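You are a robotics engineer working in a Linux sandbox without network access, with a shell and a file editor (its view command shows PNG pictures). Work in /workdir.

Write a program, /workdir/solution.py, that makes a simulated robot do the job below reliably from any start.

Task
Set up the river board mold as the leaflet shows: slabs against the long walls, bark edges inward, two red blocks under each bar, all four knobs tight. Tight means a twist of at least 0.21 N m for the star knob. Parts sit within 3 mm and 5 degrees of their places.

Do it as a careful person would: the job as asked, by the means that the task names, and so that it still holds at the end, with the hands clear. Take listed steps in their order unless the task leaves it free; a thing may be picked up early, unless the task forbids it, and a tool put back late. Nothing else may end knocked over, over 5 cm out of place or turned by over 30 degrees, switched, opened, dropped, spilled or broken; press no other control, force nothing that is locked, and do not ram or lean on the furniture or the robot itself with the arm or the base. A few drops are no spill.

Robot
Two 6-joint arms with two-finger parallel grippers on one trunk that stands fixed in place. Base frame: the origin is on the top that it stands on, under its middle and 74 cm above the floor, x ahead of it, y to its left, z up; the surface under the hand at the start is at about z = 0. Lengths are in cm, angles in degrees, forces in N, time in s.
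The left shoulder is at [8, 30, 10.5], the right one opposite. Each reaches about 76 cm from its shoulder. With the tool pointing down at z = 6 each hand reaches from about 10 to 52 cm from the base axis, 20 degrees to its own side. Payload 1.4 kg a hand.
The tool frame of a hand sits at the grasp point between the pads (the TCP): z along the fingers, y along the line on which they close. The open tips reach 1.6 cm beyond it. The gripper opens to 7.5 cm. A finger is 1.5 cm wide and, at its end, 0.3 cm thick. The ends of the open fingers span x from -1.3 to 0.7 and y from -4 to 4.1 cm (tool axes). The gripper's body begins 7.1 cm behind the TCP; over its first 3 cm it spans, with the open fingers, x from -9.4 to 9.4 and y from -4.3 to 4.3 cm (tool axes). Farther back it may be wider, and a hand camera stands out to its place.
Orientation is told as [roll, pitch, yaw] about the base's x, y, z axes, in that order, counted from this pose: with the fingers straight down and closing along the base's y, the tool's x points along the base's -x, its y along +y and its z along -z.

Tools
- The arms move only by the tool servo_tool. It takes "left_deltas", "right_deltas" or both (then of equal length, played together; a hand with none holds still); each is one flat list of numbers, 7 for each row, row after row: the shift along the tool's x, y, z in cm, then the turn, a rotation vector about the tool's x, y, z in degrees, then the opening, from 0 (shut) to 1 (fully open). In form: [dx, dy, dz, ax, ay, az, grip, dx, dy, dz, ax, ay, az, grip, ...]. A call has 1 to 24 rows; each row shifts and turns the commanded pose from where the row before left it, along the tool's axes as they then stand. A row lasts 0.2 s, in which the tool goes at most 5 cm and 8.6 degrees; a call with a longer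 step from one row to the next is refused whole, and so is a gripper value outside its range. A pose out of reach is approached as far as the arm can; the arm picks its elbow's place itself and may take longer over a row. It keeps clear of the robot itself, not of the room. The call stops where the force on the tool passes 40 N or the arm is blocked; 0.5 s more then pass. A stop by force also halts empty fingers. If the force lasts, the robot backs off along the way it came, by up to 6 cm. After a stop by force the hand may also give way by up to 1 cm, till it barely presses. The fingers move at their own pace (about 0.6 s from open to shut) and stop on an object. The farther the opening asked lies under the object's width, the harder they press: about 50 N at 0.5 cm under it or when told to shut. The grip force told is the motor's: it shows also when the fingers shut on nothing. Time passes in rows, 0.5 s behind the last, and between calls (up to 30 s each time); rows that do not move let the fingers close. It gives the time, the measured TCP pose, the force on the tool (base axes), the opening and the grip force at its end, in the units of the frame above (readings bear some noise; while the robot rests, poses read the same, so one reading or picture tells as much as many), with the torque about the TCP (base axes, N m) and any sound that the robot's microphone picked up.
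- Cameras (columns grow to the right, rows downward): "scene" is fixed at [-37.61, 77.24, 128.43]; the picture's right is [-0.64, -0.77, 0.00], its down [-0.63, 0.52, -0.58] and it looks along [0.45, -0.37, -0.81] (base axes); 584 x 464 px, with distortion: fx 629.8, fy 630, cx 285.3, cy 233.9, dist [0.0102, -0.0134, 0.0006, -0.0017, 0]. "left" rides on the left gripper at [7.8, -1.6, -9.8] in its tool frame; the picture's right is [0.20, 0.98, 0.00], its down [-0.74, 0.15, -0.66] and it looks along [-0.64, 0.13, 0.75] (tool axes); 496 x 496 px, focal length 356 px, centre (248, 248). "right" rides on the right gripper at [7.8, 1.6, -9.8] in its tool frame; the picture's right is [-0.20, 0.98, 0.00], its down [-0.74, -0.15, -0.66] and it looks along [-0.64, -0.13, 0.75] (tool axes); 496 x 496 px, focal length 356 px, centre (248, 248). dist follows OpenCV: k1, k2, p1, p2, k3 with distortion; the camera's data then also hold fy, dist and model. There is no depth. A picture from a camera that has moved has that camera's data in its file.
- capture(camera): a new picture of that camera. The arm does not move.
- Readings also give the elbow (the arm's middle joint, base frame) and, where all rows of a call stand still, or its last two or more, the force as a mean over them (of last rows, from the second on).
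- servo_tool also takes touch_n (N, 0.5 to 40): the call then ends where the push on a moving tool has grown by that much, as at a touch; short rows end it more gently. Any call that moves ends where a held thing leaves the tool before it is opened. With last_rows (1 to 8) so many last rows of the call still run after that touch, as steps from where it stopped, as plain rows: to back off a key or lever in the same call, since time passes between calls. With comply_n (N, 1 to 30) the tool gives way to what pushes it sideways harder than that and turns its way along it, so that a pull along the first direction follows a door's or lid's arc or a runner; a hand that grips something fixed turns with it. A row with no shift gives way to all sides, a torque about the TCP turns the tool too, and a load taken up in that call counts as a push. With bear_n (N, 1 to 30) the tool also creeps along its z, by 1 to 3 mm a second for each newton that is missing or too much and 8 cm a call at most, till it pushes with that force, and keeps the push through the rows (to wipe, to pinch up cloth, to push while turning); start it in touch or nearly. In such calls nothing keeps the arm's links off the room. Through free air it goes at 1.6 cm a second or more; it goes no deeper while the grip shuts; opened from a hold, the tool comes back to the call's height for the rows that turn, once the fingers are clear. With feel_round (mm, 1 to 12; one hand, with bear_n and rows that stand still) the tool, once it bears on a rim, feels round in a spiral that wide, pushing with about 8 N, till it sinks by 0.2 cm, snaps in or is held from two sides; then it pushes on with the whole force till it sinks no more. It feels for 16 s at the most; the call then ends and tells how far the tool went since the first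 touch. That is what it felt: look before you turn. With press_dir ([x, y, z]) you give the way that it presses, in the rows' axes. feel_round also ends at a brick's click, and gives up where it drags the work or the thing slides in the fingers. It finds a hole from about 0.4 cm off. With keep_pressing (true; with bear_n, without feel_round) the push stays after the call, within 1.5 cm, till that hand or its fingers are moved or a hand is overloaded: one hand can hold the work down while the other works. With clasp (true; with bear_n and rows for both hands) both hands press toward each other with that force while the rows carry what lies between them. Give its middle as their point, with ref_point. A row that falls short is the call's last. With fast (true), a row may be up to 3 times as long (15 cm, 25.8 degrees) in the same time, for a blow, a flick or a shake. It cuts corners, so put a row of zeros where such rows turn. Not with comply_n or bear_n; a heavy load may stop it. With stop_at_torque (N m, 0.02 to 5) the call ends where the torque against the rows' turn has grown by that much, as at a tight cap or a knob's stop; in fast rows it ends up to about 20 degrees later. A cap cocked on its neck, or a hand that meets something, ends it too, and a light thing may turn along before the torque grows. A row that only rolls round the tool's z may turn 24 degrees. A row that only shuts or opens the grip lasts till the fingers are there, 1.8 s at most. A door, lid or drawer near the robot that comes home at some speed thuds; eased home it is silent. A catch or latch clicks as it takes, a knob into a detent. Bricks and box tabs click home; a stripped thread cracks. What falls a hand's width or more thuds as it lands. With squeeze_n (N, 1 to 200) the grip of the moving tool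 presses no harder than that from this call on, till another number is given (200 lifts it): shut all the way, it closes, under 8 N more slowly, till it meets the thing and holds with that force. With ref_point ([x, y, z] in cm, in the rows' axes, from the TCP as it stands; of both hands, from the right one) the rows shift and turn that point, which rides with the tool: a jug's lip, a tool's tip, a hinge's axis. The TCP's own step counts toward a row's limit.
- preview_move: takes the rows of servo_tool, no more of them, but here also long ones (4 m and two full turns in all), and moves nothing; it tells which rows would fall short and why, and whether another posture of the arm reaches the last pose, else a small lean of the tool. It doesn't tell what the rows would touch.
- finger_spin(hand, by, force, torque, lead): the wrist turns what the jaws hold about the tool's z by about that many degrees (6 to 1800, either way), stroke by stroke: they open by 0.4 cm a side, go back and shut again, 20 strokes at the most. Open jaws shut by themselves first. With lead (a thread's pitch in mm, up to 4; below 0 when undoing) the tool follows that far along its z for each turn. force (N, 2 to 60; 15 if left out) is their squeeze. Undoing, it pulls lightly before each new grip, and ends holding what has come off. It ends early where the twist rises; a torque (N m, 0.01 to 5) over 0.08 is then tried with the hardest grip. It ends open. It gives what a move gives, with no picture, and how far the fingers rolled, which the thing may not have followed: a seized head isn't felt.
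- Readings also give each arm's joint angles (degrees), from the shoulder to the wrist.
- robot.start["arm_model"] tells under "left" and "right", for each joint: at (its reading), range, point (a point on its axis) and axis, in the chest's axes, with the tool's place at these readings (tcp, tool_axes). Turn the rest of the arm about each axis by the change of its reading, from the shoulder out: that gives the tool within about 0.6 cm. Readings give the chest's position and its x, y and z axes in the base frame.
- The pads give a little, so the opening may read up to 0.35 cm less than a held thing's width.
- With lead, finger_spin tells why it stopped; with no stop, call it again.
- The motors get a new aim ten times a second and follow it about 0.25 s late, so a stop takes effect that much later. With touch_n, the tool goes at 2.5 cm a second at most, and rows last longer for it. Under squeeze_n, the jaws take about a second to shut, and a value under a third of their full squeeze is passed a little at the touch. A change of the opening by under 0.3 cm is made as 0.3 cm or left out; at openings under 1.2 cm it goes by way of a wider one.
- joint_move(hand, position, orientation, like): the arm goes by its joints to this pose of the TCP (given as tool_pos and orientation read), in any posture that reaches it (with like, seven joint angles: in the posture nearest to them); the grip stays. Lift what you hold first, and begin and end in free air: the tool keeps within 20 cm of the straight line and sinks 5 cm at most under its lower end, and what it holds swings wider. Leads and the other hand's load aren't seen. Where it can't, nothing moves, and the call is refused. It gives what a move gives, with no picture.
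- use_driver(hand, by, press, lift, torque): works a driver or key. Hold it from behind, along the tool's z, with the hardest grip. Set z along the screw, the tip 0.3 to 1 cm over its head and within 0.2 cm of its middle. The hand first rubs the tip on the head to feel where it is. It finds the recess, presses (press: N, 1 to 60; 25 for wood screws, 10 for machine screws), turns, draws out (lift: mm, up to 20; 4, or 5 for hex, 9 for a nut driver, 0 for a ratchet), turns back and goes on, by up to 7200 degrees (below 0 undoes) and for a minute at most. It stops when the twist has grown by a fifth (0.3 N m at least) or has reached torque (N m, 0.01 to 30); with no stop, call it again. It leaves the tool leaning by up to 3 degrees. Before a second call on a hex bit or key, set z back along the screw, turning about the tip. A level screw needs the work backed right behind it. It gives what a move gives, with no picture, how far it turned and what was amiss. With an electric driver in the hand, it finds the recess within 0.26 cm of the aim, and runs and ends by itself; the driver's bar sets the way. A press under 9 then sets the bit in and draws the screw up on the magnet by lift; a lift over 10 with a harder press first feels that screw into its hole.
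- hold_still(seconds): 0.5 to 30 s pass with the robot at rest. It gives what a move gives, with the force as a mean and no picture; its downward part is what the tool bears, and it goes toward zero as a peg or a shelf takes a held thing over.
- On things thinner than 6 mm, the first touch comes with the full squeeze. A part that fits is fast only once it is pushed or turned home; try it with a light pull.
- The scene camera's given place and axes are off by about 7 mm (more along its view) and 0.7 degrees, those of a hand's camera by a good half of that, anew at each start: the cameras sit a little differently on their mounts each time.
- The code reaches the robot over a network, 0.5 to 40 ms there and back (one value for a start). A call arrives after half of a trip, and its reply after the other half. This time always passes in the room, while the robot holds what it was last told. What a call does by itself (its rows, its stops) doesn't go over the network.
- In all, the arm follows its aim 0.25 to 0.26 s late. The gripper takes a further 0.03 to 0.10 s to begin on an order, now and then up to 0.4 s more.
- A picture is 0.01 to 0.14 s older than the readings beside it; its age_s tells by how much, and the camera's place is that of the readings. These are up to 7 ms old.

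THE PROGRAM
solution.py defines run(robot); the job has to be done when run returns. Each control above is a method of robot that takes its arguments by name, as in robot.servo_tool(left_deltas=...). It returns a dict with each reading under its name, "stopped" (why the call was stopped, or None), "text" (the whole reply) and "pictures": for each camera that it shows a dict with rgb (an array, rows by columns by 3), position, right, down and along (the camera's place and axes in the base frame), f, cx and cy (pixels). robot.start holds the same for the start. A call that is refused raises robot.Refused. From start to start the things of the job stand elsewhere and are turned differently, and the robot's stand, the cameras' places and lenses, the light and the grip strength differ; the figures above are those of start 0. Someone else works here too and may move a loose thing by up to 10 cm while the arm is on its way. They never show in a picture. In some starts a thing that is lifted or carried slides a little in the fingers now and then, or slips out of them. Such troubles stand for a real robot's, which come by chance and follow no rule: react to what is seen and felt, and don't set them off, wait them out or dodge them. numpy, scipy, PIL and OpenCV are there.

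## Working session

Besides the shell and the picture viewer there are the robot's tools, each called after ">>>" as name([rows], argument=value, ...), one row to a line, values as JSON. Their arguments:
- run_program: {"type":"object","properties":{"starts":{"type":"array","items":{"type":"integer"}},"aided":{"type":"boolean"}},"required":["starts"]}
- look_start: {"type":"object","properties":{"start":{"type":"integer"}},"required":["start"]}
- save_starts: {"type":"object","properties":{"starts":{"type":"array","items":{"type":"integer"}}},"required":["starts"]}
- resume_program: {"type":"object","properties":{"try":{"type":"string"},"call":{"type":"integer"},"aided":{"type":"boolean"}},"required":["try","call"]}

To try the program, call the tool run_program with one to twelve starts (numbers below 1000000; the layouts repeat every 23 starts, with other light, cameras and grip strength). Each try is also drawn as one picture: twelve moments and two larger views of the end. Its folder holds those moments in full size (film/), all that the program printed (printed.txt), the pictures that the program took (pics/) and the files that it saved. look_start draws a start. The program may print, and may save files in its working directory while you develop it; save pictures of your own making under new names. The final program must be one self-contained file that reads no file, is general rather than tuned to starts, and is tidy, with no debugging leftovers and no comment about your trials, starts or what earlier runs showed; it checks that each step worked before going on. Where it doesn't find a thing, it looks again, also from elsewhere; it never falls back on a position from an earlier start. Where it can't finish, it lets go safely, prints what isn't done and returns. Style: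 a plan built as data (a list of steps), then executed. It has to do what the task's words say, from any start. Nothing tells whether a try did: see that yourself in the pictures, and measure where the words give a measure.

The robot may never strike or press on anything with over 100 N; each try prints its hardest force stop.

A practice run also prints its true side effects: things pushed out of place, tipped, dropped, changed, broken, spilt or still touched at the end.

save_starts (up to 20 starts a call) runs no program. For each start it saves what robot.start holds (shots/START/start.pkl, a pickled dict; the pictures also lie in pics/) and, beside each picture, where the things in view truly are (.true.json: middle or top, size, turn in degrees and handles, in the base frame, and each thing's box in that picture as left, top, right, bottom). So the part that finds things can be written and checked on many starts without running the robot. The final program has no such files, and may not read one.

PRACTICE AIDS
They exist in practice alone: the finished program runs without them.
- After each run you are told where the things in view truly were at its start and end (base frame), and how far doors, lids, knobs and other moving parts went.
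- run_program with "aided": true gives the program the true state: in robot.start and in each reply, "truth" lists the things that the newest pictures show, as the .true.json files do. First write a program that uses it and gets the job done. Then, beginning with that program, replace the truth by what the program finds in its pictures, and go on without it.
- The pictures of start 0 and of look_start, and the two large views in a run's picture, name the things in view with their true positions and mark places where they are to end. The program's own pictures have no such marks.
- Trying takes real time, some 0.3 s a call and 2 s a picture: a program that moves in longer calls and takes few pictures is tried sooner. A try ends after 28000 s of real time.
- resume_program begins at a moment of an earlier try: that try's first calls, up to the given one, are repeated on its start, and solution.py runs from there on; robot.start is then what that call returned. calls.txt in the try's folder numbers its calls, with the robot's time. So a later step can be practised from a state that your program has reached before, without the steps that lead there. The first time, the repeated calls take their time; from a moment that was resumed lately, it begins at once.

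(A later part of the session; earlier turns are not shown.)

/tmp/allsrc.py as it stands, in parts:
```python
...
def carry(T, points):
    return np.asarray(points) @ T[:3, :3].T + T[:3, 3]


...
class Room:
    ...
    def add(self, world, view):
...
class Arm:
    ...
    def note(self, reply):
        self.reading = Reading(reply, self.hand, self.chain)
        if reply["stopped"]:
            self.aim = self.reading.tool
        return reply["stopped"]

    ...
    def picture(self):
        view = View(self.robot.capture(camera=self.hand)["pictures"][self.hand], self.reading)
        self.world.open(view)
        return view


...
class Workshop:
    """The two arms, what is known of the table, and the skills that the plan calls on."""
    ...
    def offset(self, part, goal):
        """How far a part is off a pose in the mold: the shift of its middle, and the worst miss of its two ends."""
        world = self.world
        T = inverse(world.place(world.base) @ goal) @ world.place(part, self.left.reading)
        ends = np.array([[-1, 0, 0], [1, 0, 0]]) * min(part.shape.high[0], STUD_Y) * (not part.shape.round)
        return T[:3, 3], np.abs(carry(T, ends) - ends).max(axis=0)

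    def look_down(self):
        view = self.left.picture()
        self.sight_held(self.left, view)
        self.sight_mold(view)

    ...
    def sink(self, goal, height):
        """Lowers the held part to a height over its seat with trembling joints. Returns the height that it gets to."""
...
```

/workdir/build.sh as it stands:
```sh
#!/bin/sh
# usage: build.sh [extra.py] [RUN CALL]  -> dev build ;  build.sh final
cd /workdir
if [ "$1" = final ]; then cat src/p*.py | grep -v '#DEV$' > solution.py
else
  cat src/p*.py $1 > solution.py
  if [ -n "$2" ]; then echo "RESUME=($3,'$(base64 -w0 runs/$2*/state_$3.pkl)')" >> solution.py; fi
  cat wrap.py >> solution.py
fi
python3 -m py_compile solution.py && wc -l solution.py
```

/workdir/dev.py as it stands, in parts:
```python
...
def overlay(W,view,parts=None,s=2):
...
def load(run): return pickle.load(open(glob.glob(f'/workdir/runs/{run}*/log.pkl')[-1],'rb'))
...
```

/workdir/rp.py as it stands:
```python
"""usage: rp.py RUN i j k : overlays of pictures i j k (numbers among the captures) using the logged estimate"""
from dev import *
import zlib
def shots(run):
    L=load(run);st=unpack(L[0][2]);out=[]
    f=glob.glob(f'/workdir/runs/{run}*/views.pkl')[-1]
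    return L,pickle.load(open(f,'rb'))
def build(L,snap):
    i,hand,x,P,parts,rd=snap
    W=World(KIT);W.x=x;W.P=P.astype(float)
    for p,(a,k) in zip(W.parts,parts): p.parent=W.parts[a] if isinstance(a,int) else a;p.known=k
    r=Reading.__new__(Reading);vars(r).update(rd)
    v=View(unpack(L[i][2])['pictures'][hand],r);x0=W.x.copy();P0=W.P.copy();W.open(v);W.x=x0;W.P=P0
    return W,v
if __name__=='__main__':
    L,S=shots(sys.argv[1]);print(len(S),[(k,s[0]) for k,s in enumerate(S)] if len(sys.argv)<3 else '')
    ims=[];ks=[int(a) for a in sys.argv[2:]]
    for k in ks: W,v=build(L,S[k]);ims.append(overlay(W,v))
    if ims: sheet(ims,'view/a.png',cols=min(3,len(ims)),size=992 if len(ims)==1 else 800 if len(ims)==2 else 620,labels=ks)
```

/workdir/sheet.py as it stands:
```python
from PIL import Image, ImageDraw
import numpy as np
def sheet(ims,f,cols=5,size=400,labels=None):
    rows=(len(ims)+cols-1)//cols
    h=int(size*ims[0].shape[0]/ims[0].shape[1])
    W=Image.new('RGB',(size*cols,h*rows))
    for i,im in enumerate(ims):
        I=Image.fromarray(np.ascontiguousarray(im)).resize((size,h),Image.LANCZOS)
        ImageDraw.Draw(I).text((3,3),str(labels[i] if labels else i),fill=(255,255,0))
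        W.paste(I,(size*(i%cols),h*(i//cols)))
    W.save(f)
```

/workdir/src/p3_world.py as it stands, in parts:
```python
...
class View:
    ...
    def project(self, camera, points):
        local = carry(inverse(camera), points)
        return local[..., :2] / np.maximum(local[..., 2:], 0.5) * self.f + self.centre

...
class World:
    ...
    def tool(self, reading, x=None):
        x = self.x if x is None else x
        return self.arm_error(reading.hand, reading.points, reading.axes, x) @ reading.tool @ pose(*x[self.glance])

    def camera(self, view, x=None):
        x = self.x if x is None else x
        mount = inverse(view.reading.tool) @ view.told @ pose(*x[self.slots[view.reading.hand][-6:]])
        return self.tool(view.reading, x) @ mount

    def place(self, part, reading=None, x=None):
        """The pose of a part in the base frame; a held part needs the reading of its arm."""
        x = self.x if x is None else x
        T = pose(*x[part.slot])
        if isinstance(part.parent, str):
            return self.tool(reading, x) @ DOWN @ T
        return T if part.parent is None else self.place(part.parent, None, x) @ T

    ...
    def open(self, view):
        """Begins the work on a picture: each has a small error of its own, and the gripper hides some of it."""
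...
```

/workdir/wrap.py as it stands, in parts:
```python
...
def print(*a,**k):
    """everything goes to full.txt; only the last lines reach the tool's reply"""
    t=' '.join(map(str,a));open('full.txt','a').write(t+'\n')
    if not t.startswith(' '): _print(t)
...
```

>>> run_program(starts=[0,1,2,3,4,5])

```text
start 0: the program ran to its end; ended at 752 s after 404 calls; force stops 0; side effects: mold knob1 is still touched; picture: runs/017_start0/film.png
truly, at the start (base frame, cm): mold base middle [34.3, 31.3, 3.8], turned -9.0 degrees; long white wall middle [40.1, 49.8, 1.5], turned -1.0 degrees; yellow end wall middle [12.4, 55.2, 1.5], turned -136.0 degrees; clamp bar middle [40.6, 63.4, 0.5], turned -98.0 degrees; long white wall middle [38.4, 56.7, 1.5], turned 0.0 degrees; yellow end wall middle [41.0, 72.5, 1.5], turned -83.0 degrees; clamp bar middle [37.0, -4.3, 0.5], turned 91.0 degrees; dark walnut slab middle [42.8, 12.7, 0.9], turned -178.0 degrees; pale maple slab middle [34.6, 2.2, 0.9], turned -179.0 degrees; red block middle [11.8, 1.2, 0.6], turned -50.0 degrees; red block middle [19.7, -2.1, 0.6], turned 27.0 degrees; red block middle [37.9, -14.1, 0.6], turned -108.0 degrees; red block middle [49.2, -5.6, 0.6], turned -107.0 degrees; star knob middle [24.9, 76.4, 1.0], turned 14.0 degrees; star knob middle [25.9, 71.1, 1.0], turned 168.0 degrees; star knob middle [24.4, -15.7, 1.0], turned -61.0 degrees
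truly, at the end (base frame, cm): mold base middle [34.3, 31.3, 3.8], turned -9.0 degrees; long white wall middle [35.5, 38.2, 3.7], turned -9.0 degrees; yellow end wall middle [23.0, 33.0, 3.7], turned 171.0 degrees; clamp bar middle [28.4, 32.1, 5.7], turned -9.0 degrees; long white wall middle [33.3, 24.2, 3.7], turned 171.0 degrees; clamp bar middle [40.3, 30.4, 5.7], turned -9.0 degrees; dark walnut slab middle [34.8, 34.9, 3.1], turned -9.0 degrees; pale maple slab middle [33.7, 27.7, 3.1], turned 171.0 degrees; red block middle [29.2, 35.8, 4.6], turned 108.0 degrees; star knob middle [24.9, 76.4, 1.0], turned 14.0 degrees; star knob middle [29.6, 38.8, 9.4], turned -159.0 degrees; star knob middle [24.4, -15.7, 1.0], turned -61.0 degrees; star knob middle [46.8, -12.9, 1.0], turned 7.0 degrees; yellow paint jar middle [28.0, -32.0, 5.1], turned -112.0 degrees; red paint jar middle [55.0, 66.0, 5.1], turned -89.0 degrees; green paint jar middle [43.0, -30.0, 5.1], turned -96.0 degrees
survey 17 [-0.39  0.17  0.18  0.26 -1.48  7.89]
calls 405 pics 107 real 998 robot 946

start 1: the program ran to its end; ended at 327 s after 169 calls; force stops 0; side effects: none; picture: runs/017_start1/film.png
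truly, at the start (base frame, cm): mold base middle [31.7, 29.6, 3.8], turned -86.0 degrees; long white wall middle [31.4, 50.7, 1.5], turned -1.0 degrees; yellow end wall middle [32.6, 72.9, 1.5], turned -81.0 degrees; clamp bar middle [35.3, 61.8, 0.5], turned -86.0 degrees; long white wall middle [37.7, 56.3, 1.5], turned 5.0 degrees; yellow end wall middle [39.5, 66.8, 1.5], turned -82.0 degrees; clamp bar middle [37.7, -3.7, 0.5], turned -88.0 degrees; dark walnut slab middle [31.9, 9.4, 0.9], turned -180.0 degrees; pale maple slab middle [35.0, 2.6, 0.9], turned 180.0 degrees; red block middle [20.9, -6.3, 0.6], turned 102.0 degrees; red block middle [28.5, -14.6, 0.6], turned -113.0 degrees; red block middle [49.5, 3.7, 0.6], turned 85.0 degrees; red block middle [43.2, -15.1, 0.6], turned -48.0 degrees; star knob middle [23.0, 72.8, 1.0], turned -83.0 degrees; star knob middle [40.4, 80.3, 1.0], turned 66.0 degrees; star knob middle [11.8, -17.8, 1.0], turned -79.0 degrees
truly, at the end (base frame, cm): mold base middle [31.7, 29.6, 3.8], turned -86.0 degrees; long white wall middle [38.8, 30.1, 3.7], turned -86.0 degrees; yellow end wall middle [31.0, 41.1, 3.7], turned -86.0 degrees; clamp bar middle [35.3, 61.8, 0.5], turned -86.0 degrees; long white wall middle [24.8, 29.1, 3.7], turned 94.0 degrees; yellow end wall middle [32.7, 18.1, 3.7], turned -86.0 degrees; clamp bar middle [37.7, -3.7, 0.5], turned -88.0 degrees; dark walnut slab middle [31.6, 9.6, 0.9], turned 177.0 degrees; pale maple slab middle [35.0, 2.6, 0.9], turned 180.0 degrees; red block middle [20.9, -6.3, 0.6], turned 102.0 degrees; red block middle [28.5, -14.6, 0.6], turned -113.0 degrees; red block middle [43.2, -15.1, 0.6], turned -48.0 degrees; star knob middle [23.0, 72.8, 1.0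], turned -83.0 degrees; star knob middle [40.4, 80.3, 1.0], turned 66.0 degrees; star knob middle [11.8, -17.8, 1.0], turned -79.0 degrees; star knob middle [46.4, -20.5, 1.0], turned 63.0 degrees
survey 17 [-0.68 -0.18  0.05  0.03 -1.35 -0.44]
h(arm, q))
    ~~~~~~~~~^^^^^^^^^^^^^^^^^^^^^^^^^^^
  File "solution.py", line 819, in swing
    self.go([self.chain.forward(q)[0] for q in self.joint_path(postures)[1:]])
    ~~~~~~~^^^^^^^^^^^^^^^^^^^^^^^^^^^^^^^^^^^^^^^^^^^^^^^^^^^^^^^^^^^^^^^^^^^
  File "solution.py", line 816, in go
    raise Trouble(f"the {self.hand} arm was stopped: {stop}")
<run_path>.Trouble: the left arm was stopped: stopped in row 1 (left hand): the held thing left the tool; the commanded pose is now the measured one

calls 170 pics 49 real 475 robot 435

start 2: the program ran to its end; ended at 366 s after 185 calls; force stops 0; side effects: maple slab is still touched; picture: runs/017_start2/film.png
truly, at the start (base frame, cm): mold base middle [28.5, 32.9, 3.8], turned 1.0 degrees; long white wall middle [32.1, 49.8, 1.5], turned 10.0 degrees; yellow end wall middle [21.3, 74.2, 1.5], turned 74.0 degrees; clamp bar middle [28.6, 63.6, 0.5], turned -96.0 degrees; long white wall middle [38.9, 57.5, 1.5], turned -3.0 degrees; yellow end wall middle [40.6, 68.5, 1.5], turned -88.0 degrees; clamp bar middle [40.1, -4.6, 0.5], turned -99.0 degrees; dark walnut slab middle [35.4, 16.1, 0.9], turned -176.0 degrees; pale maple slab middle [23.4, 3.2, 0.9], turned 2.0 degrees; red block middle [21.5, -5.3, 0.6], turned -102.0 degrees; red block middle [14.1, -8.4, 0.6], turned 38.0 degrees; red block middle [40.5, -13.0, 0.6], turned -112.0 degrees; red block middle [44.9, -11.3, 0.6], turned 176.0 degrees; star knob middle [24.5, 81.7,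 1.0], turned 168.0 degrees; star knob middle [31.3, 77.2, 1.0], turned 39.0 degrees; star knob middle [19.8, -15.7, 1.0], turned 147.0 degrees
truly, at the end (base frame, cm): mold base middle [28.5, 32.9, 3.8], turned 1.0 degrees; long white wall middle [28.4, 39.9, 3.7], turned 2.0 degrees; yellow end wall middle [40.2, 33.1, 3.7], turned 1.0 degrees; clamp bar middle [28.6, 63.6, 0.5], turned -96.0 degrees; long white wall middle [28.8, 25.9, 3.7], turned -179.0 degrees; yellow end wall middle [17.1, 32.5, 3.7], turned 2.0 degrees; clamp bar middle [40.1, -4.6, 0.5], turned -99.0 degrees; dark walnut slab middle [35.4, 16.1, 0.9], turned -176.0 degrees; pale maple slab middle [23.3, 3.2, 2.5], turned 3.0 degrees; red block middle [21.5, -5.3, 0.6], turned -102.0 degrees; red block middle [14.1, -8.4, 0.6], turned 38.0 degrees; red block middle [40.5, -13.0, 0.6], turned -112.0 degrees; red block middle [44.9, -11.3, 0.6], turned 176.0 degrees; star knob middle [24.5, 81.7, 1.0], turned 168.0 degrees; star knob middle [31.3, 77.2, 1.0], turned 39.0 degrees; star knob middle [19.8, -15.7, 1.0], turned 147.0 degrees
survey 17 [-0.58  0.14  0.65  1.48 -0.11 -1.31]
calls 186 pics 53 real 541 robot 501

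start 3: the program ran to its end; ended at 781 s after 406 calls; force stops 0; side effects: mold knob2 is still touched; picture: runs/017_start3/film.png
truly, at the start (base frame, cm): mold base middle [29.0, 34.6, 3.8], turned -175.0 degrees; long white wall middle [33.6, 50.4, 1.5], turned 2.0 degrees; yellow end wall middle [16.6, 65.8, 1.5], turned 84.0 degrees; long white wall middle [30.3, 56.4, 1.5], turned 1.0 degrees; yellow end wall middle [36.9, 69.3, 1.5], turned -99.0 degrees; clamp bar middle [38.4, -2.7, 0.5], turned -88.0 degrees; dark walnut slab middle [42.7, 11.3, 0.9], turned -1.0 degrees; pale maple slab middle [38.5, 3.1, 0.9], turned -177.0 degrees; red block middle [18.5, -6.9, 0.6], turned 156.0 degrees; red block middle [15.0, 0.2, 0.6], turned 121.0 degrees; red block middle [38.2, -13.4, 0.6], turned -56.0 degrees; red block middle [44.7, -15.0, 0.6], turned -164.0 degrees; star knob middle [8.2, 74.3, 1.0], turned 150.0 degrees; star knob middle [21.2, 74.4, 1.0], turned 62.0 degrees; star knob middle [6.4, -8.8, 1.0], turned 159.0 degrees; star knob middle [29.8, -15.0, 1.0], turned -156.0 degrees
truly, at the end (base frame, cm): mold base middle [29.0, 34.6, 3.8], turned -175.0 degrees; long white wall middle [28.4, 41.7, 3.7], turned 6.0 degrees; yellow end wall middle [17.6, 33.5, 3.7], turned 6.0 degrees; clamp bar middle [35.0, 35.3, 5.7], turned -174.0 degrees; long white wall middle [29.8, 27.6, 3.7], turned -175.0 degrees; yellow end wall middle [40.6, 35.8, 3.7], turned 5.0 degrees; clamp bar middle [23.1, 34.0, 5.7], turned 5.0 degrees; dark walnut slab middle [28.5, 38.2, 3.1], turned 6.0 degrees; pale maple slab middle [29.2, 31.0, 3.1], turned -175.0 degrees; star knob middle [8.2, 74.3, 1.0], turned 150.0 degrees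; star knob middle [22.0, 41.4, 10.0], turned 98.0 degrees; star knob middle [29.8, -15.0, 1.0], turned -156.0 degrees; yellow paint jar middle [28.0, -32.0, 5.1], turned -112.0 degrees; green paint jar middle [43.0, -30.0, 5.1], turned -96.0 degrees; red paint jar middle [55.0, 66.0, 5.1], turned -89.0 degrees
survey 17 [-0.76 -0.01  0.27  1.6  -1.35 -0.88]
calls 407 pics 105 real 1143 robot 1082

start 4: the program ran to its end; ended at 486 s after 267 calls; force stops 0; side effects: none; picture: runs/017_start4/film.png
truly, at the start (base frame, cm): mold base middle [32.5, 30.9, 3.8], turned -94.0 degrees; long white wall middle [38.0, 51.0, 1.5], turned -3.0 degrees; yellow end wall middle [12.0, 60.8, 1.5], turned -165.0 degrees; clamp bar middle [32.3, 61.7, 0.5], turned -91.0 degrees; long white wall middle [36.0, 56.7, 1.5], turned -3.0 degrees; yellow end wall middle [45.5, 74.4, 1.5], turned 156.0 degrees; clamp bar middle [39.1, -4.3, 0.5], turned -88.0 degrees; dark walnut slab middle [38.3, 10.7, 0.9], turned 179.0 degrees; pale maple slab middle [44.3, 2.9, 0.9], turned -3.0 degrees; red block middle [25.9, -1.6, 0.6], turned -117.0 degrees; red block middle [26.8, -13.9, 0.6], turned -79.0 degrees; red block middle [32.1, -13.0, 0.6], turned -64.0 degrees; red block middle [42.7, -11.7, 0.6], turned -31.0 degrees; star knob middle [32.1, 78.7, 1.0], turned -167.0 degrees; star knob middle [26.2, 82.9, 1.0], turned -138.0 degrees; star knob middle [19.4, -20.9, 1.0], turned 154.0 degrees
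truly, at the end (base frame, cm): mold base middle [32.5, 30.9, 3.8], turned -94.0 degrees; long white wall middle [39.6, 30.3, 3.7], turned -94.0 degrees; yellow end wall middle [33.4, 42.4, 3.7], turned 86.0 degrees; long white wall middle [25.5, 31.4, 3.7], turned 86.0 degrees; yellow end wall middle [31.7, 19.4, 3.7], turned 86.0 degrees; clamp bar middle [39.1, -4.3, 0.5], turned -88.0 degrees; dark walnut slab middle [36.2, 30.6, 3.1], turned -94.0 degrees; pale maple slab middle [28.9, 31.3, 3.1], turned 86.0 degrees; red block middle [35.9, 24.7, 4.6], turned -120.0 degrees; red block middle [36.8, 36.6, 4.6], turned -84.0 degrees; red block middle [28.8, 37.2, 4.6], turned -98.0 degrees; red block middle [42.7, -11.7, 0.6], turned -31.0 degrees; star knob middle [32.1, 78.7, 1.0], turned -167.0 degrees; star knob middle [26.2, 82.9, 1.0], turned -138.0 degrees; star knob middle [19.4, -20.9, 1.0], turned 154.0 degrees; star knob middle [39.9, -21.0, 1.0], turned 7.0 degrees
survey 17 [-0.06 -0.45  0.64  3.86  2.43  0.15]
^
  File "solution.py", line 1355, in carry_out
    index = free[shop.fetch(part, [step.seats[i] for i in free])]
                 ~~~~~~~~~~^^^^^^^^^^^^^^^^^^^^^^^^^^^^^^^^^^^^^
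  File "solution.py", line 1179, in fetch
    take, seat, stopover = self.planner.route(part, seats)
                           ~~~~~~~~~~~~~~~~~~^^^^^^^^^^^^^
  File "solution.py", line 975, in route
    raise Trouble(f"no way to carry the {part.kind} was found")
<run_path>.Trouble: no way to carry the block was found

calls 268 pics 72 real 689 robot 637

start 5: the program ran to its end; ended at 490 s after 262 calls; force stops 0; side effects: mold block2 is still touched; picture: runs/017_start5/film.png
truly, at the start (base frame, cm): mold base middle [33.3, 30.9, 3.8], turned -88.0 degrees; long white wall middle [22.1, 49.8, 1.5], turned 3.0 degrees; yellow end wall middle [24.3, 69.4, 1.5], turned -85.0 degrees; clamp bar middle [32.1, 64.1, 0.5], turned -81.0 degrees; long white wall middle [33.9, 57.1, 1.5], turned -5.0 degrees; yellow end wall middle [43.7, 78.0, 1.5], turned 10.0 degrees; clamp bar middle [39.7, -6.4, 0.5], turned -90.0 degrees; dark walnut slab middle [33.1, 8.9, 0.9], turned -173.0 degrees; pale maple slab middle [29.1, 1.0, 0.9], turned -176.0 degrees; red block middle [14.0, -10.6, 0.6], turned -78.0 degrees; red block middle [28.7, -13.1, 0.6], turned 52.0 degrees; red block middle [33.3, -15.5, 0.6], turned 13.0 degrees; red block middle [39.8, -19.2, 0.6], turned -4.0 degrees; star knob middle [23.4, 81.5, 1.0], turned 48.0 degrees; star knob middle [30.8, 75.5, 1.0], turned 0.0 degrees; star knob middle [7.6, -10.9, 1.0], turned -120.0 degrees
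truly, at the end (base frame, cm): mold base middle [33.3, 30.9, 3.8], turned -88.0 degrees; long white wall middle [40.4, 31.2, 3.7], turned -88.0 degrees; yellow end wall middle [33.7, 19.4, 3.7], turned -88.0 degrees; clamp bar middle [32.1, 64.1, 0.5], turned -81.0 degrees; long white wall middle [26.2, 30.7, 3.7], turned 92.0 degrees; yellow end wall middle [33.0, 42.5, 3.7], turned -88.0 degrees; clamp bar middle [39.7, -6.4, 0.5], turned -90.0 degrees; dark walnut slab middle [37.0, 31.2, 3.1], turned -88.0 degrees; pale maple slab middle [29.6, 31.0, 3.1], turned 92.0 degrees; red block middle [29.5, 24.8, 4.6], turned -76.0 degrees; red block middle [36.9, 37.0, 4.6], turned -154.0 degrees; red block middle [33.3, -15.6, 2.6], turned 14.0 degrees; red block middle [39.8, -19.2, 0.6], turned -4.0 degrees; star knob middle [23.4, 81.5, 1.0], turned 48.0 degrees; star knob middle [30.8, 75.5, 1.0], turned 0.0 degrees; star knob middle [7.6, -10.9, 1.0], turned -120.0 degrees
survey 17 [ 0.24 -0.24  0.05  0.95  2.26  2.27]

         ~~~~^^^
  File "solution.py", line 1366, in run
    carry_out(shop, step)
    ~~~~~~~~~^^^^^^^^^^^^
  File "solution.py", line 1356, in carry_out
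    step.skill(shop, part, step.seats[index])
    ~~~~~~~~~~^^^^^^^^^^^^^^^^^^^^^^^^^^^^^^^
  File "solution.py", line 1312, in lay_block
    goal = self.bring(part, seat)
  File "solution.py", line 1255, in bring
    raise Trouble(f"the {part.kind} cannot be seated as it is held")
<run_path>.Trouble: the block cannot be seated as it is held

calls 263 pics 68 real 647 robot 605
```

```bash
cd /workdir && cat > lg.sh <<'E'
#!/bin/sh
# lg.sh RUN : condensed log
grep -v 'follow\|settle\|\[pic\|^  File\|^    [~a-z^]' runs/$1*/full.txt | awk '!/^   held/ || prev ~ /^ pick/ {print} {prev=$0}' | cut -c1-${2:-110}
E
chmod +x lg.sh; for s in 0 1 2 3 4 5; do echo "## $s: $(grep -c sweep runs/017_start$s/full.txt) sweeps";  grep 'INSPECT' runs/017_start$s/full.txt | cut -c10-; done; grep checkpoint runs/017_start[03]/full.txt | grep knob; tail -22 runs/017_start2/full.txt | cut -c1-150; grep -B14 -m1 File runs/017_start1/full.txt| cut -c1-150
```

```text
## 0: 3 sweeps
long wall [-0.31 -0.02  0.83] [0.31 0.24 0.97]
long wall [0.7  0.44 0.47] [0.7 0.7 0.5]
end wall [-0.97  0.62 -1.7 ] [0.98 0.69 1.9 ]
end wall [-0.15 -0.34 -0.88] [0.15 0.74 0.9 ]
maple slab [ 0.4   2.56 -0.73] [0.4  2.8  1.08]
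walnut slab [-0.23  0.46 -0.99] [0.23 0.73 1.3 ]
block [-1.76  0.83 -0.82] [1.76 0.83 0.82]
block [-1.41 -1.87 -1.13] [1.41 1.87 1.13]
block [-0.19  4.31 -2.33] [0.19 4.31 2.33]
block [-1.3   0.07 -1.2 ] [1.3  0.07 1.2 ]
bar [-0.43  0.18  0.08] [0.43 0.43 0.41]
bar [ 0.57  0.04 -0.21] [0.57 0.18 0.37]
## 1: 3 sweeps
long wall [-0.43  0.5   0.69] [0.43 0.59 0.69]
long wall [-0.86 -0.39  0.69] [0.86 0.61 0.96]
end wall [-0.35  0.41  0.01] [0.36 0.43 0.71]
end wall [ 1.01 -0.73  0.09] [1.02 1.26 0.39]
## 2: 5 sweeps
long wall [-0.92  0.06  0.83] [0.92 0.63 1.04]
long wall [0.4 0.6 0.4] [0.4  0.6  0.41]
end wall [-0.68 -1.01 -1.08] [0.68 1.52 1.22]
end wall [ 0.15 -0.26 -1.15] [0.15 0.26 1.41]
## 3: 8 sweeps
long wall [-0.92  0.4   0.88] [0.92 0.8  1.01]
long wall [0.95 0.33 0.7 ] [0.95 0.67 0.75]
end wall [ 0.18  0.68 -0.95] [0.18 1.   1.12]
end wall [-0.24  0.88 -0.81] [0.24 1.17 0.97]
walnut slab [-0.5   0.57 -0.59] [0.5  0.6  0.96]
maple slab [1.09 0.51 0.2 ] [1.1  0.63 0.63]
block [-2.98 -0.69 -0.52] [2.98 0.69 0.52]
block [-5.72 -0.32 -0.  ] [5.72 0.32 0.  ]
block [ 0.51 -0.02 -2.96] [0.51 0.02 2.96]
block [-0.87 -0.49 -1.18] [0.87 0.49 1.18]
bar [-0.53 -0.03 -0.08] [0.53 0.54 0.09]
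bar [ 0.74 -0.35  0.43] [0.74 0.43 0.66]
## 4: 2 sweeps
long wall [-0.33  0.9   0.6 ] [0.33 0.96 0.75]
long wall [-0.28 -0.14  0.49] [0.28 0.52 0.76]
end wall [0.6  0.33 0.51] [0.6  0.5  0.85]
end wall [ 0.27 -0.55  1.04] [0.27 0.74 1.68]
walnut slab [-0.06  0.81 -0.4 ] [0.07 1.11 0.69]
maple slab [ 0.83 -0.07  0.94] [0.83 0.58 1.05]
block [-0.42  0.27 -0.23] [0.42 0.27 0.23]
block [-0.09  0.23 -0.27] [0.09 0.23 0.27]
block [-1.05 -0.82 -1.2 ] [1.05 0.82 1.2 ]
## 5: 3 sweeps
long wall [0.22 0.56 0.52] [0.22 0.79 0.63]
long wall [ 0.82 -0.1  -0.  ] [0.82 0.15 0.09]
end wall [-0.49  0.07 -0.26] [0.49 0.22 0.47]
end wall [1.35 0.36 0.17] [1.35 0.59 0.19]
walnut slab [-1.61  0.61  0.46] [1.61 0.87 0.47]
maple slab [ 1.3   0.4  -0.26] [1.3  0.44 0.5 ]
block [ 0.14  0.35 -0.5 ] [0.14 0.35 0.5 ]
block [ 0.13  0.69 -0.61] [0.13 0.69 0.61]
runs/017_start0/full.txt: == checkpoint 404 knob t=752
runs/017_start3/full.txt: == checkpoint 406 knob t=781
    [pic 51]
   follow maple slab 0.99 0.5
 pick maple slab left [23.17  3.61  0.04] moved 0.09 0.1
   settle [ 0.02 -0.31 -1.68] [-0.02 -0.12  0.07]
    [pic 52]
   follow maple slab 0.99 0.075
   held [-0.23 -0.2  -1.71 -0.47  0.44  1.2 ] 3.78
      ~~~~^^^
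  File "solution.py", line 1366, in run
    carry_out(shop, step)
    ~~~~~~~~~^^^^^^^^^^^^
  File "solution.py", line 1356, in carry_out
    step.skill(shop, part, step.seats[index])
    ~~~~~~~~~~^^^^^^^^^^^^^^^^^^^^^^^^^^^^^^^
  File "solution.py", line 1291, in lay_slab
    goal = self.bring(part, seat)
  File "solution.py", line 1255, in bring
    raise Trouble(f"the {part.kind} cannot be seated as it is held")
<run_path>.Trouble: the maple slab cannot be seated as it is held

calls 186 pics 53 real 541 robot 501

   follow base 0.96 0.03
   follow end wall 0.98 0.0
 INSPECT end wall [ 1.01 -0.73  0.09] [1.02 1.26 0.39]
 == checkpoint 160  t=314
    [pic 47]
   follow walnut slab 1.0 0.5
 pick walnut slab left [32.19  9.2  -3.14] moved 0.07 0.1
   settle [ 0.87 -0.74 -1.98] [0.11 0.13 0.05]
   settle [ 0.07  0.46 -0.78] [0.11 0.03 0.05]
    [pic 48]
   follow walnut slab 0.99 0.075
   held [   1.4     0.38   -3.23    0.12    0.84 -182.89] 3.5
h(arm, q))
    ~~~~~~~~~^^^^^^^^^^^^^^^^^^^^^^^^^^^
  File "solution.py", line 819, in swing
```

```bash
cd /workdir && cat > x5.py <<'E'
def run(robot):
    np.set_printoptions(precision=2,suppress=True,linewidth=200)
    self=Workshop(robot);arm=self.left;part=arm.held;goal=part.goal
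    H=lambda:10*self.offset(part,goal)[0]
    print('q',np.degrees(arm.reading.q),H(),arm.reading.opening)
    for h in (0.9,0.5,0.2): print(h,self.sink(goal,h),H(),arm.reading.force)
    self.look_down();print(H())
    for k in range(4):
        r=robot.finger_spin(hand='left',by=720,lead=1.25,torque=0.3);arm.note(r)
        print('SPIN',r['stopped'],'|',r['text'][:r['text'].index('time_s')] if 'time_s' in r['text'] else r['text'][:500],r['time_s'],H(),np.degrees(arm.reading.q),arm.reading.opening,r['left_ft_torque'])
        if k==0: print([x for x in r if not x.startswith(('left_','right_'))])
        arm.picture()
E
./build.sh x5.py 017_start0 404
```

```text
1449 solution.py
```

>>> resume_program(try="017_start0", call=404)

```text
start 0: the program ran to its end; ended at 828 s after 12 calls; force stops 0; side effects: mold base is still touched; mold bar0 is still touched; mold knob1 is still touched; picture: runs/018_start0/film.png
truly, at the start (base frame, cm): mold base middle [34.3, 31.3, 3.8], turned -9.0 degrees; long white wall middle [40.1, 49.8, 1.5], turned -1.0 degrees; yellow end wall middle [12.4, 55.2, 1.5], turned -136.0 degrees; clamp bar middle [40.6, 63.4, 0.5], turned -98.0 degrees; long white wall middle [38.4, 56.7, 1.5], turned 0.0 degrees; yellow end wall middle [41.0, 72.5, 1.5], turned -83.0 degrees; clamp bar middle [37.0, -4.3, 0.5], turned 91.0 degrees; dark walnut slab middle [42.8, 12.7, 0.9], turned -178.0 degrees; pale maple slab middle [34.6, 2.2, 0.9], turned -179.0 degrees; red block middle [11.8, 1.2, 0.6], turned -50.0 degrees; red block middle [19.7, -2.1, 0.6], turned 27.0 degrees; red block middle [37.9, -14.1, 0.6], turned -108.0 degrees; red block middle [49.2, -5.6, 0.6], turned -107.0 degrees; star knob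 middle [24.9, 76.4, 1.0], turned 14.0 degrees; star knob middle [25.9, 71.1, 1.0], turned 168.0 degrees; star knob middle [24.4, -15.7, 1.0], turned -61.0 degrees
truly, at the end (base frame, cm): mold base middle [34.3, 31.3, 3.8], turned -9.0 degrees; long white wall middle [35.5, 38.2, 3.7], turned -9.0 degrees; yellow end wall middle [23.0, 33.0, 3.7], turned 171.0 degrees; clamp bar middle [28.4, 32.1, 5.7], turned -9.0 degrees; long white wall middle [33.3, 24.2, 3.7], turned 171.0 degrees; yellow end wall middle [45.8, 29.5, 3.7], turned -9.0 degrees; clamp bar middle [40.3, 30.4, 5.7], turned -9.0 degrees; dark walnut slab middle [34.8, 34.9, 3.1], turned -9.0 degrees; pale maple slab middle [33.7, 27.7, 3.1], turned 171.0 degrees; red block middle [41.0, 34.0, 4.6], turned 90.0 degrees; red block middle [29.2, 35.8, 4.6], turned 108.0 degrees; red block middle [27.8, 27.7, 4.6], turned 63.0 degrees; red block middle [39.7, 26.3, 4.6], turned -25.0 degrees; star knob middle [24.9, 76.4, 1.0], turned 14.0 degrees; star knob middle [27.1, 40.5, 6.4], turned 50.0 degrees; star knob middle [24.4, -15.7, 1.0], turned -61.0 degrees
q [-31.   -2.4 111.4  72.8  88.9  72.1] [-0.03  0.26 18.65] 2.97
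0.9 1.1295339229568668 [ 1.52 -0.44 11.3 ] [-0.8  0.3  0.8]
0.5 0.9929586056297532 [ 1.15 -1.16  9.93] [-0.2  1.   2.9]
0.2 0.9775705485261117 [ 1.48 -1.28  9.78] [0.3 1.1 5.9]
[ 1.31 -0.47  8.86]
SPIN the grip shut on nothing |  821.4 [  1.6    5.06 -12.55] [-16.3   4.6 110.7  66.6  89.6 -48.2] 1.83 [0.08, 0.04, 0.03]
['stopped', 'text', 'time_s', 'chest position', 'chest axes', 'fingers rolled', 'strokes', 'pictures']
SPIN the jaws are shut, and hold nothing |  823.5 [  1.33   5.09 -12.8 ] [-16.1   4.7 110.7  66.6  89.9 -47.6] 1.81 [0.11, -0.03, 0.08]
SPIN the jaws are shut, and hold nothing |  825.6 [  1.29   5.03 -12.73] [-16.    4.7 110.7  66.5  90.1 -47.2] 1.8 [0.13, 0.02, 0.08]
SPIN the jaws are shut, and hold nothing |  827.7 [  1.42   5.15 -12.77] [-15.9   4.6 110.8  66.5  90.3 -47.3] 1.8 [0.12, -0.05, 0.08]
calls 13 pics 5 real 150 robot 149
```

```bash
cd /workdir && python3 -c "
from dev import *
L=load('018_start0')
for n,k,r in L:
    if n=='finger_spin': print(r['text'][:700]);print(r['fingers rolled'],r['strokes']);break
"; python3 rp.py 018_start0 0 1 && python3 -c "
from dev import *
from rp import *
L,S=shots('017_start0');a=overlay(*build(L,S[-1]));L,S=shots('018_start0')
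sheet([a,overlay(*build(L,S[0])),cv2.resize(build(L,S[1])[1].rgb,(992,992))],'view/a.png',cols=3,size=660)"
```

```text
time_s: 821.4
left_tool_pos: [29.21, 40.05, 7.8]
left_orientation: [-1.7, 1.0, -32.0]
left_ft_force: [0.8, 0.2, 3.0]
left_mean force: [1.23, 0.01, 2.74]
left_ft_torque: [0.08, 0.04, 0.03]
left_grip_width: 1.83
left_grasp_force: 13.0
left_joint angles: [-16.3, 4.6, 0.0, 110.7, 66.6, 89.6, -48.2]
left_elbow: [10.01, 31.2, 36.81]
right_tool_pos: [19.3, -49.34, 27.23]
right_orientation: [-20.4, 25.4, 64.6]
right_ft_force: [0.2, 0.4, -0.4]
right_mean force: [0.17, 0.07, 0.21]
right_ft_torque: [0.01, -0.03, -0.05]
right_grip_width: 5.42
right_grasp_force: 0.0
right_joint angles: [-29.7, -28.1, 0.0, 102.5, 81.6, 112.1, -103.7]
right_elbow: [-3.1, -24.81, 33.79]
chest position: [-0.01, 0.01, 10.48]

180.0 2
5 
```

View /workdir/view/a.png

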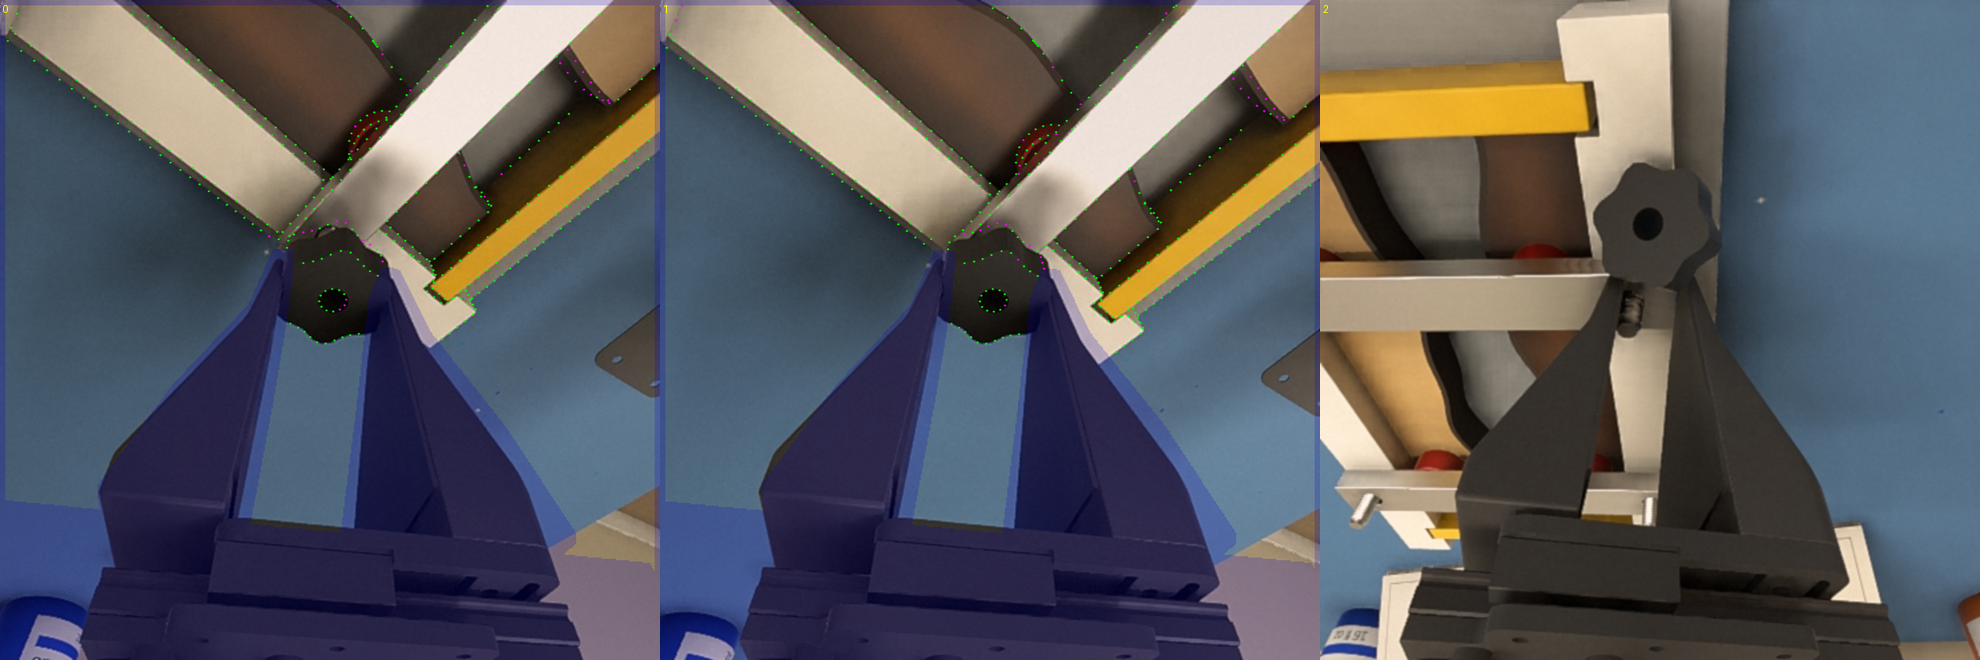

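```bash
cd /workdir && cat runs/018_start0/calls.txt | tail -14; python3 -c "
from dev import *
L=load('018_start0')
for n,k,r in L:
    if n=='finger_spin': print(r['text'][700:]);break
"
```

```text
403 751.9 s servo_tool
404 751.9 s capture
405 754.1 s servo_tool
406 756.3 s servo_tool
407 758.5 s servo_tool
408 758.5 s capture
409 821.4 s finger_spin
410 821.4 s capture
411 823.5 s finger_spin
412 823.5 s capture
413 825.6 s finger_spin
414 825.6 s capture
415 827.7 s finger_spin
416 827.7 s capture
chest axes: [[1.0, 0.0, 0.0], [0.0, 1.0, 0.0], [0.0, 0.0, 1.0]]
fingers rolled: 180.0
strokes: 2
stopped: the grip shut on nothing
```

```bash
cd /workdir && python3 -c "
import json,glob
S=set()
for f in glob.glob('shots/*/pics/*.true.json'):
  for t in json.load(open(f))['things']:
    if t['name'] in('star knob','red block','clamp bar'): S.add((t['name'],tuple(t['size']),tuple(t['foot_top_z']),t['centre'][2],tuple(k for k in t if k not in 'name centre size yaw tilt foot_top_z box'.split())))
print(S)
"; tail -22 runs/017_start0/full.txt | cut -c1-120;  tail -22 runs/017_start3/full.txt | cut -c1-120; python3 -c "
from dev import *
from rp import *
ims=[]
for r in ('017_start0','017_start3'):
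  L,S=shots(r)
  k=[i for i,s in enumerate(S) if any(a=='left' for a,_ in s[4][-8:])]
  k=[i for i in k if i>len(S)-8][0]
  for i in (k-1,k,len(S)-1):
    W,v=build(L,S[i]);p=[p for p in W.parts if p.kind=='knob'];p=min(p,key=lambda p:np.linalg.norm(W.place(p,v.reading)[:3,3]-W.tool(v.reading)[:3,3]))
    c=v.project(W.camera(v),carry(W.place(p,v.reading),[0,0,1.]));x,y=(c*4).astype(int)
    v.rgb=(255*(v.rgb/255.)**.55).astype('uint8');v.clear0=v.clear
    o=overlay(W,v,[p],4);ims.append(o[max(0,y-260):y+260,max(0,x-260):x+260])
sheet(ims,'view/a.png',cols=3,size=620)"
```

```text
{('clamp bar', (2.2, 17.0, 1.0), (0.0, 1.0), 0.5, ()), ('star knob', (3.1, 3.1, 1.9), (0.0, 1.9), 1.0, ()), ('red block', (2.4, 2.4, 1.2), (0.0, 1.2), 0.6, ())}
   follow knob 0.7 0.075
   follow knob 0.67 0.3
   follow knob 0.64 0.8999999999999999
   held [ -0.03  -0.03  -2.36   0.99  -1.16 -60.04] 2.97
    [pic 105]
   follow knob 0.73 0.075
   follow knob 0.81 0.3
   follow knob 0.78 0.8999999999999999
   held [  0.25  -0.06  -2.72   2.7   -3.15 -60.43] 2.97
   follow base 0.85 0.03
   follow base 0.86 0.4
   settle [-0.58 -0.37  0.43] [ 0.3  -0.16 -0.24]
    [pic 106]
   follow knob 0.75 0.075
   follow knob 0.77 0.3
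   follow knob 0.82 0.8999999999999999
   held [  0.27  -0.04  -2.7    2.65  -3.4  -60.64] 2.97
   follow base 0.9 0.03
  align [-0.03  0.26 -0.35] [0.03 0.26 0.35]
 == checkpoint 404 knob t=752
calls 405 pics 107 real 998 robot 946

   follow base 0.86 0.03
   follow base 0.87 0.4
   settle [-1.15 -0.97 -1.75] [-0.25  0.12  0.09]
   settle [ 0.45  0.63 -0.25] [ 0.12 -0.23  0.2 ]
    [pic 103]
   follow knob 0.91 0.075
   held [ 1.21  0.12 -2.57  0.06 -8.04  2.08] 2.8
   follow base 0.86 0.03
   follow base 0.86 0.4
  align [-0.63  1.08 -0.29] [0.63 1.08 0.29]
   settle [-0.02 -0.31  0.82] [-0.02 -0.05 -0.16]
    [pic 104]
   follow knob 0.83 0.075
   follow knob 0.83 0.3
   follow knob 0.87 0.8999999999999999
   held [ 1.24  0.12 -2.58  0.16 -8.18  2.51] 2.8
   follow base 0.88 0.03
   follow base 0.87 0.4
  align [0.49 0.02 0.73] [0.49 0.02 0.73]
 == checkpoint 406 knob t=781
calls 407 pics 105 real 1143 robot 1082
```

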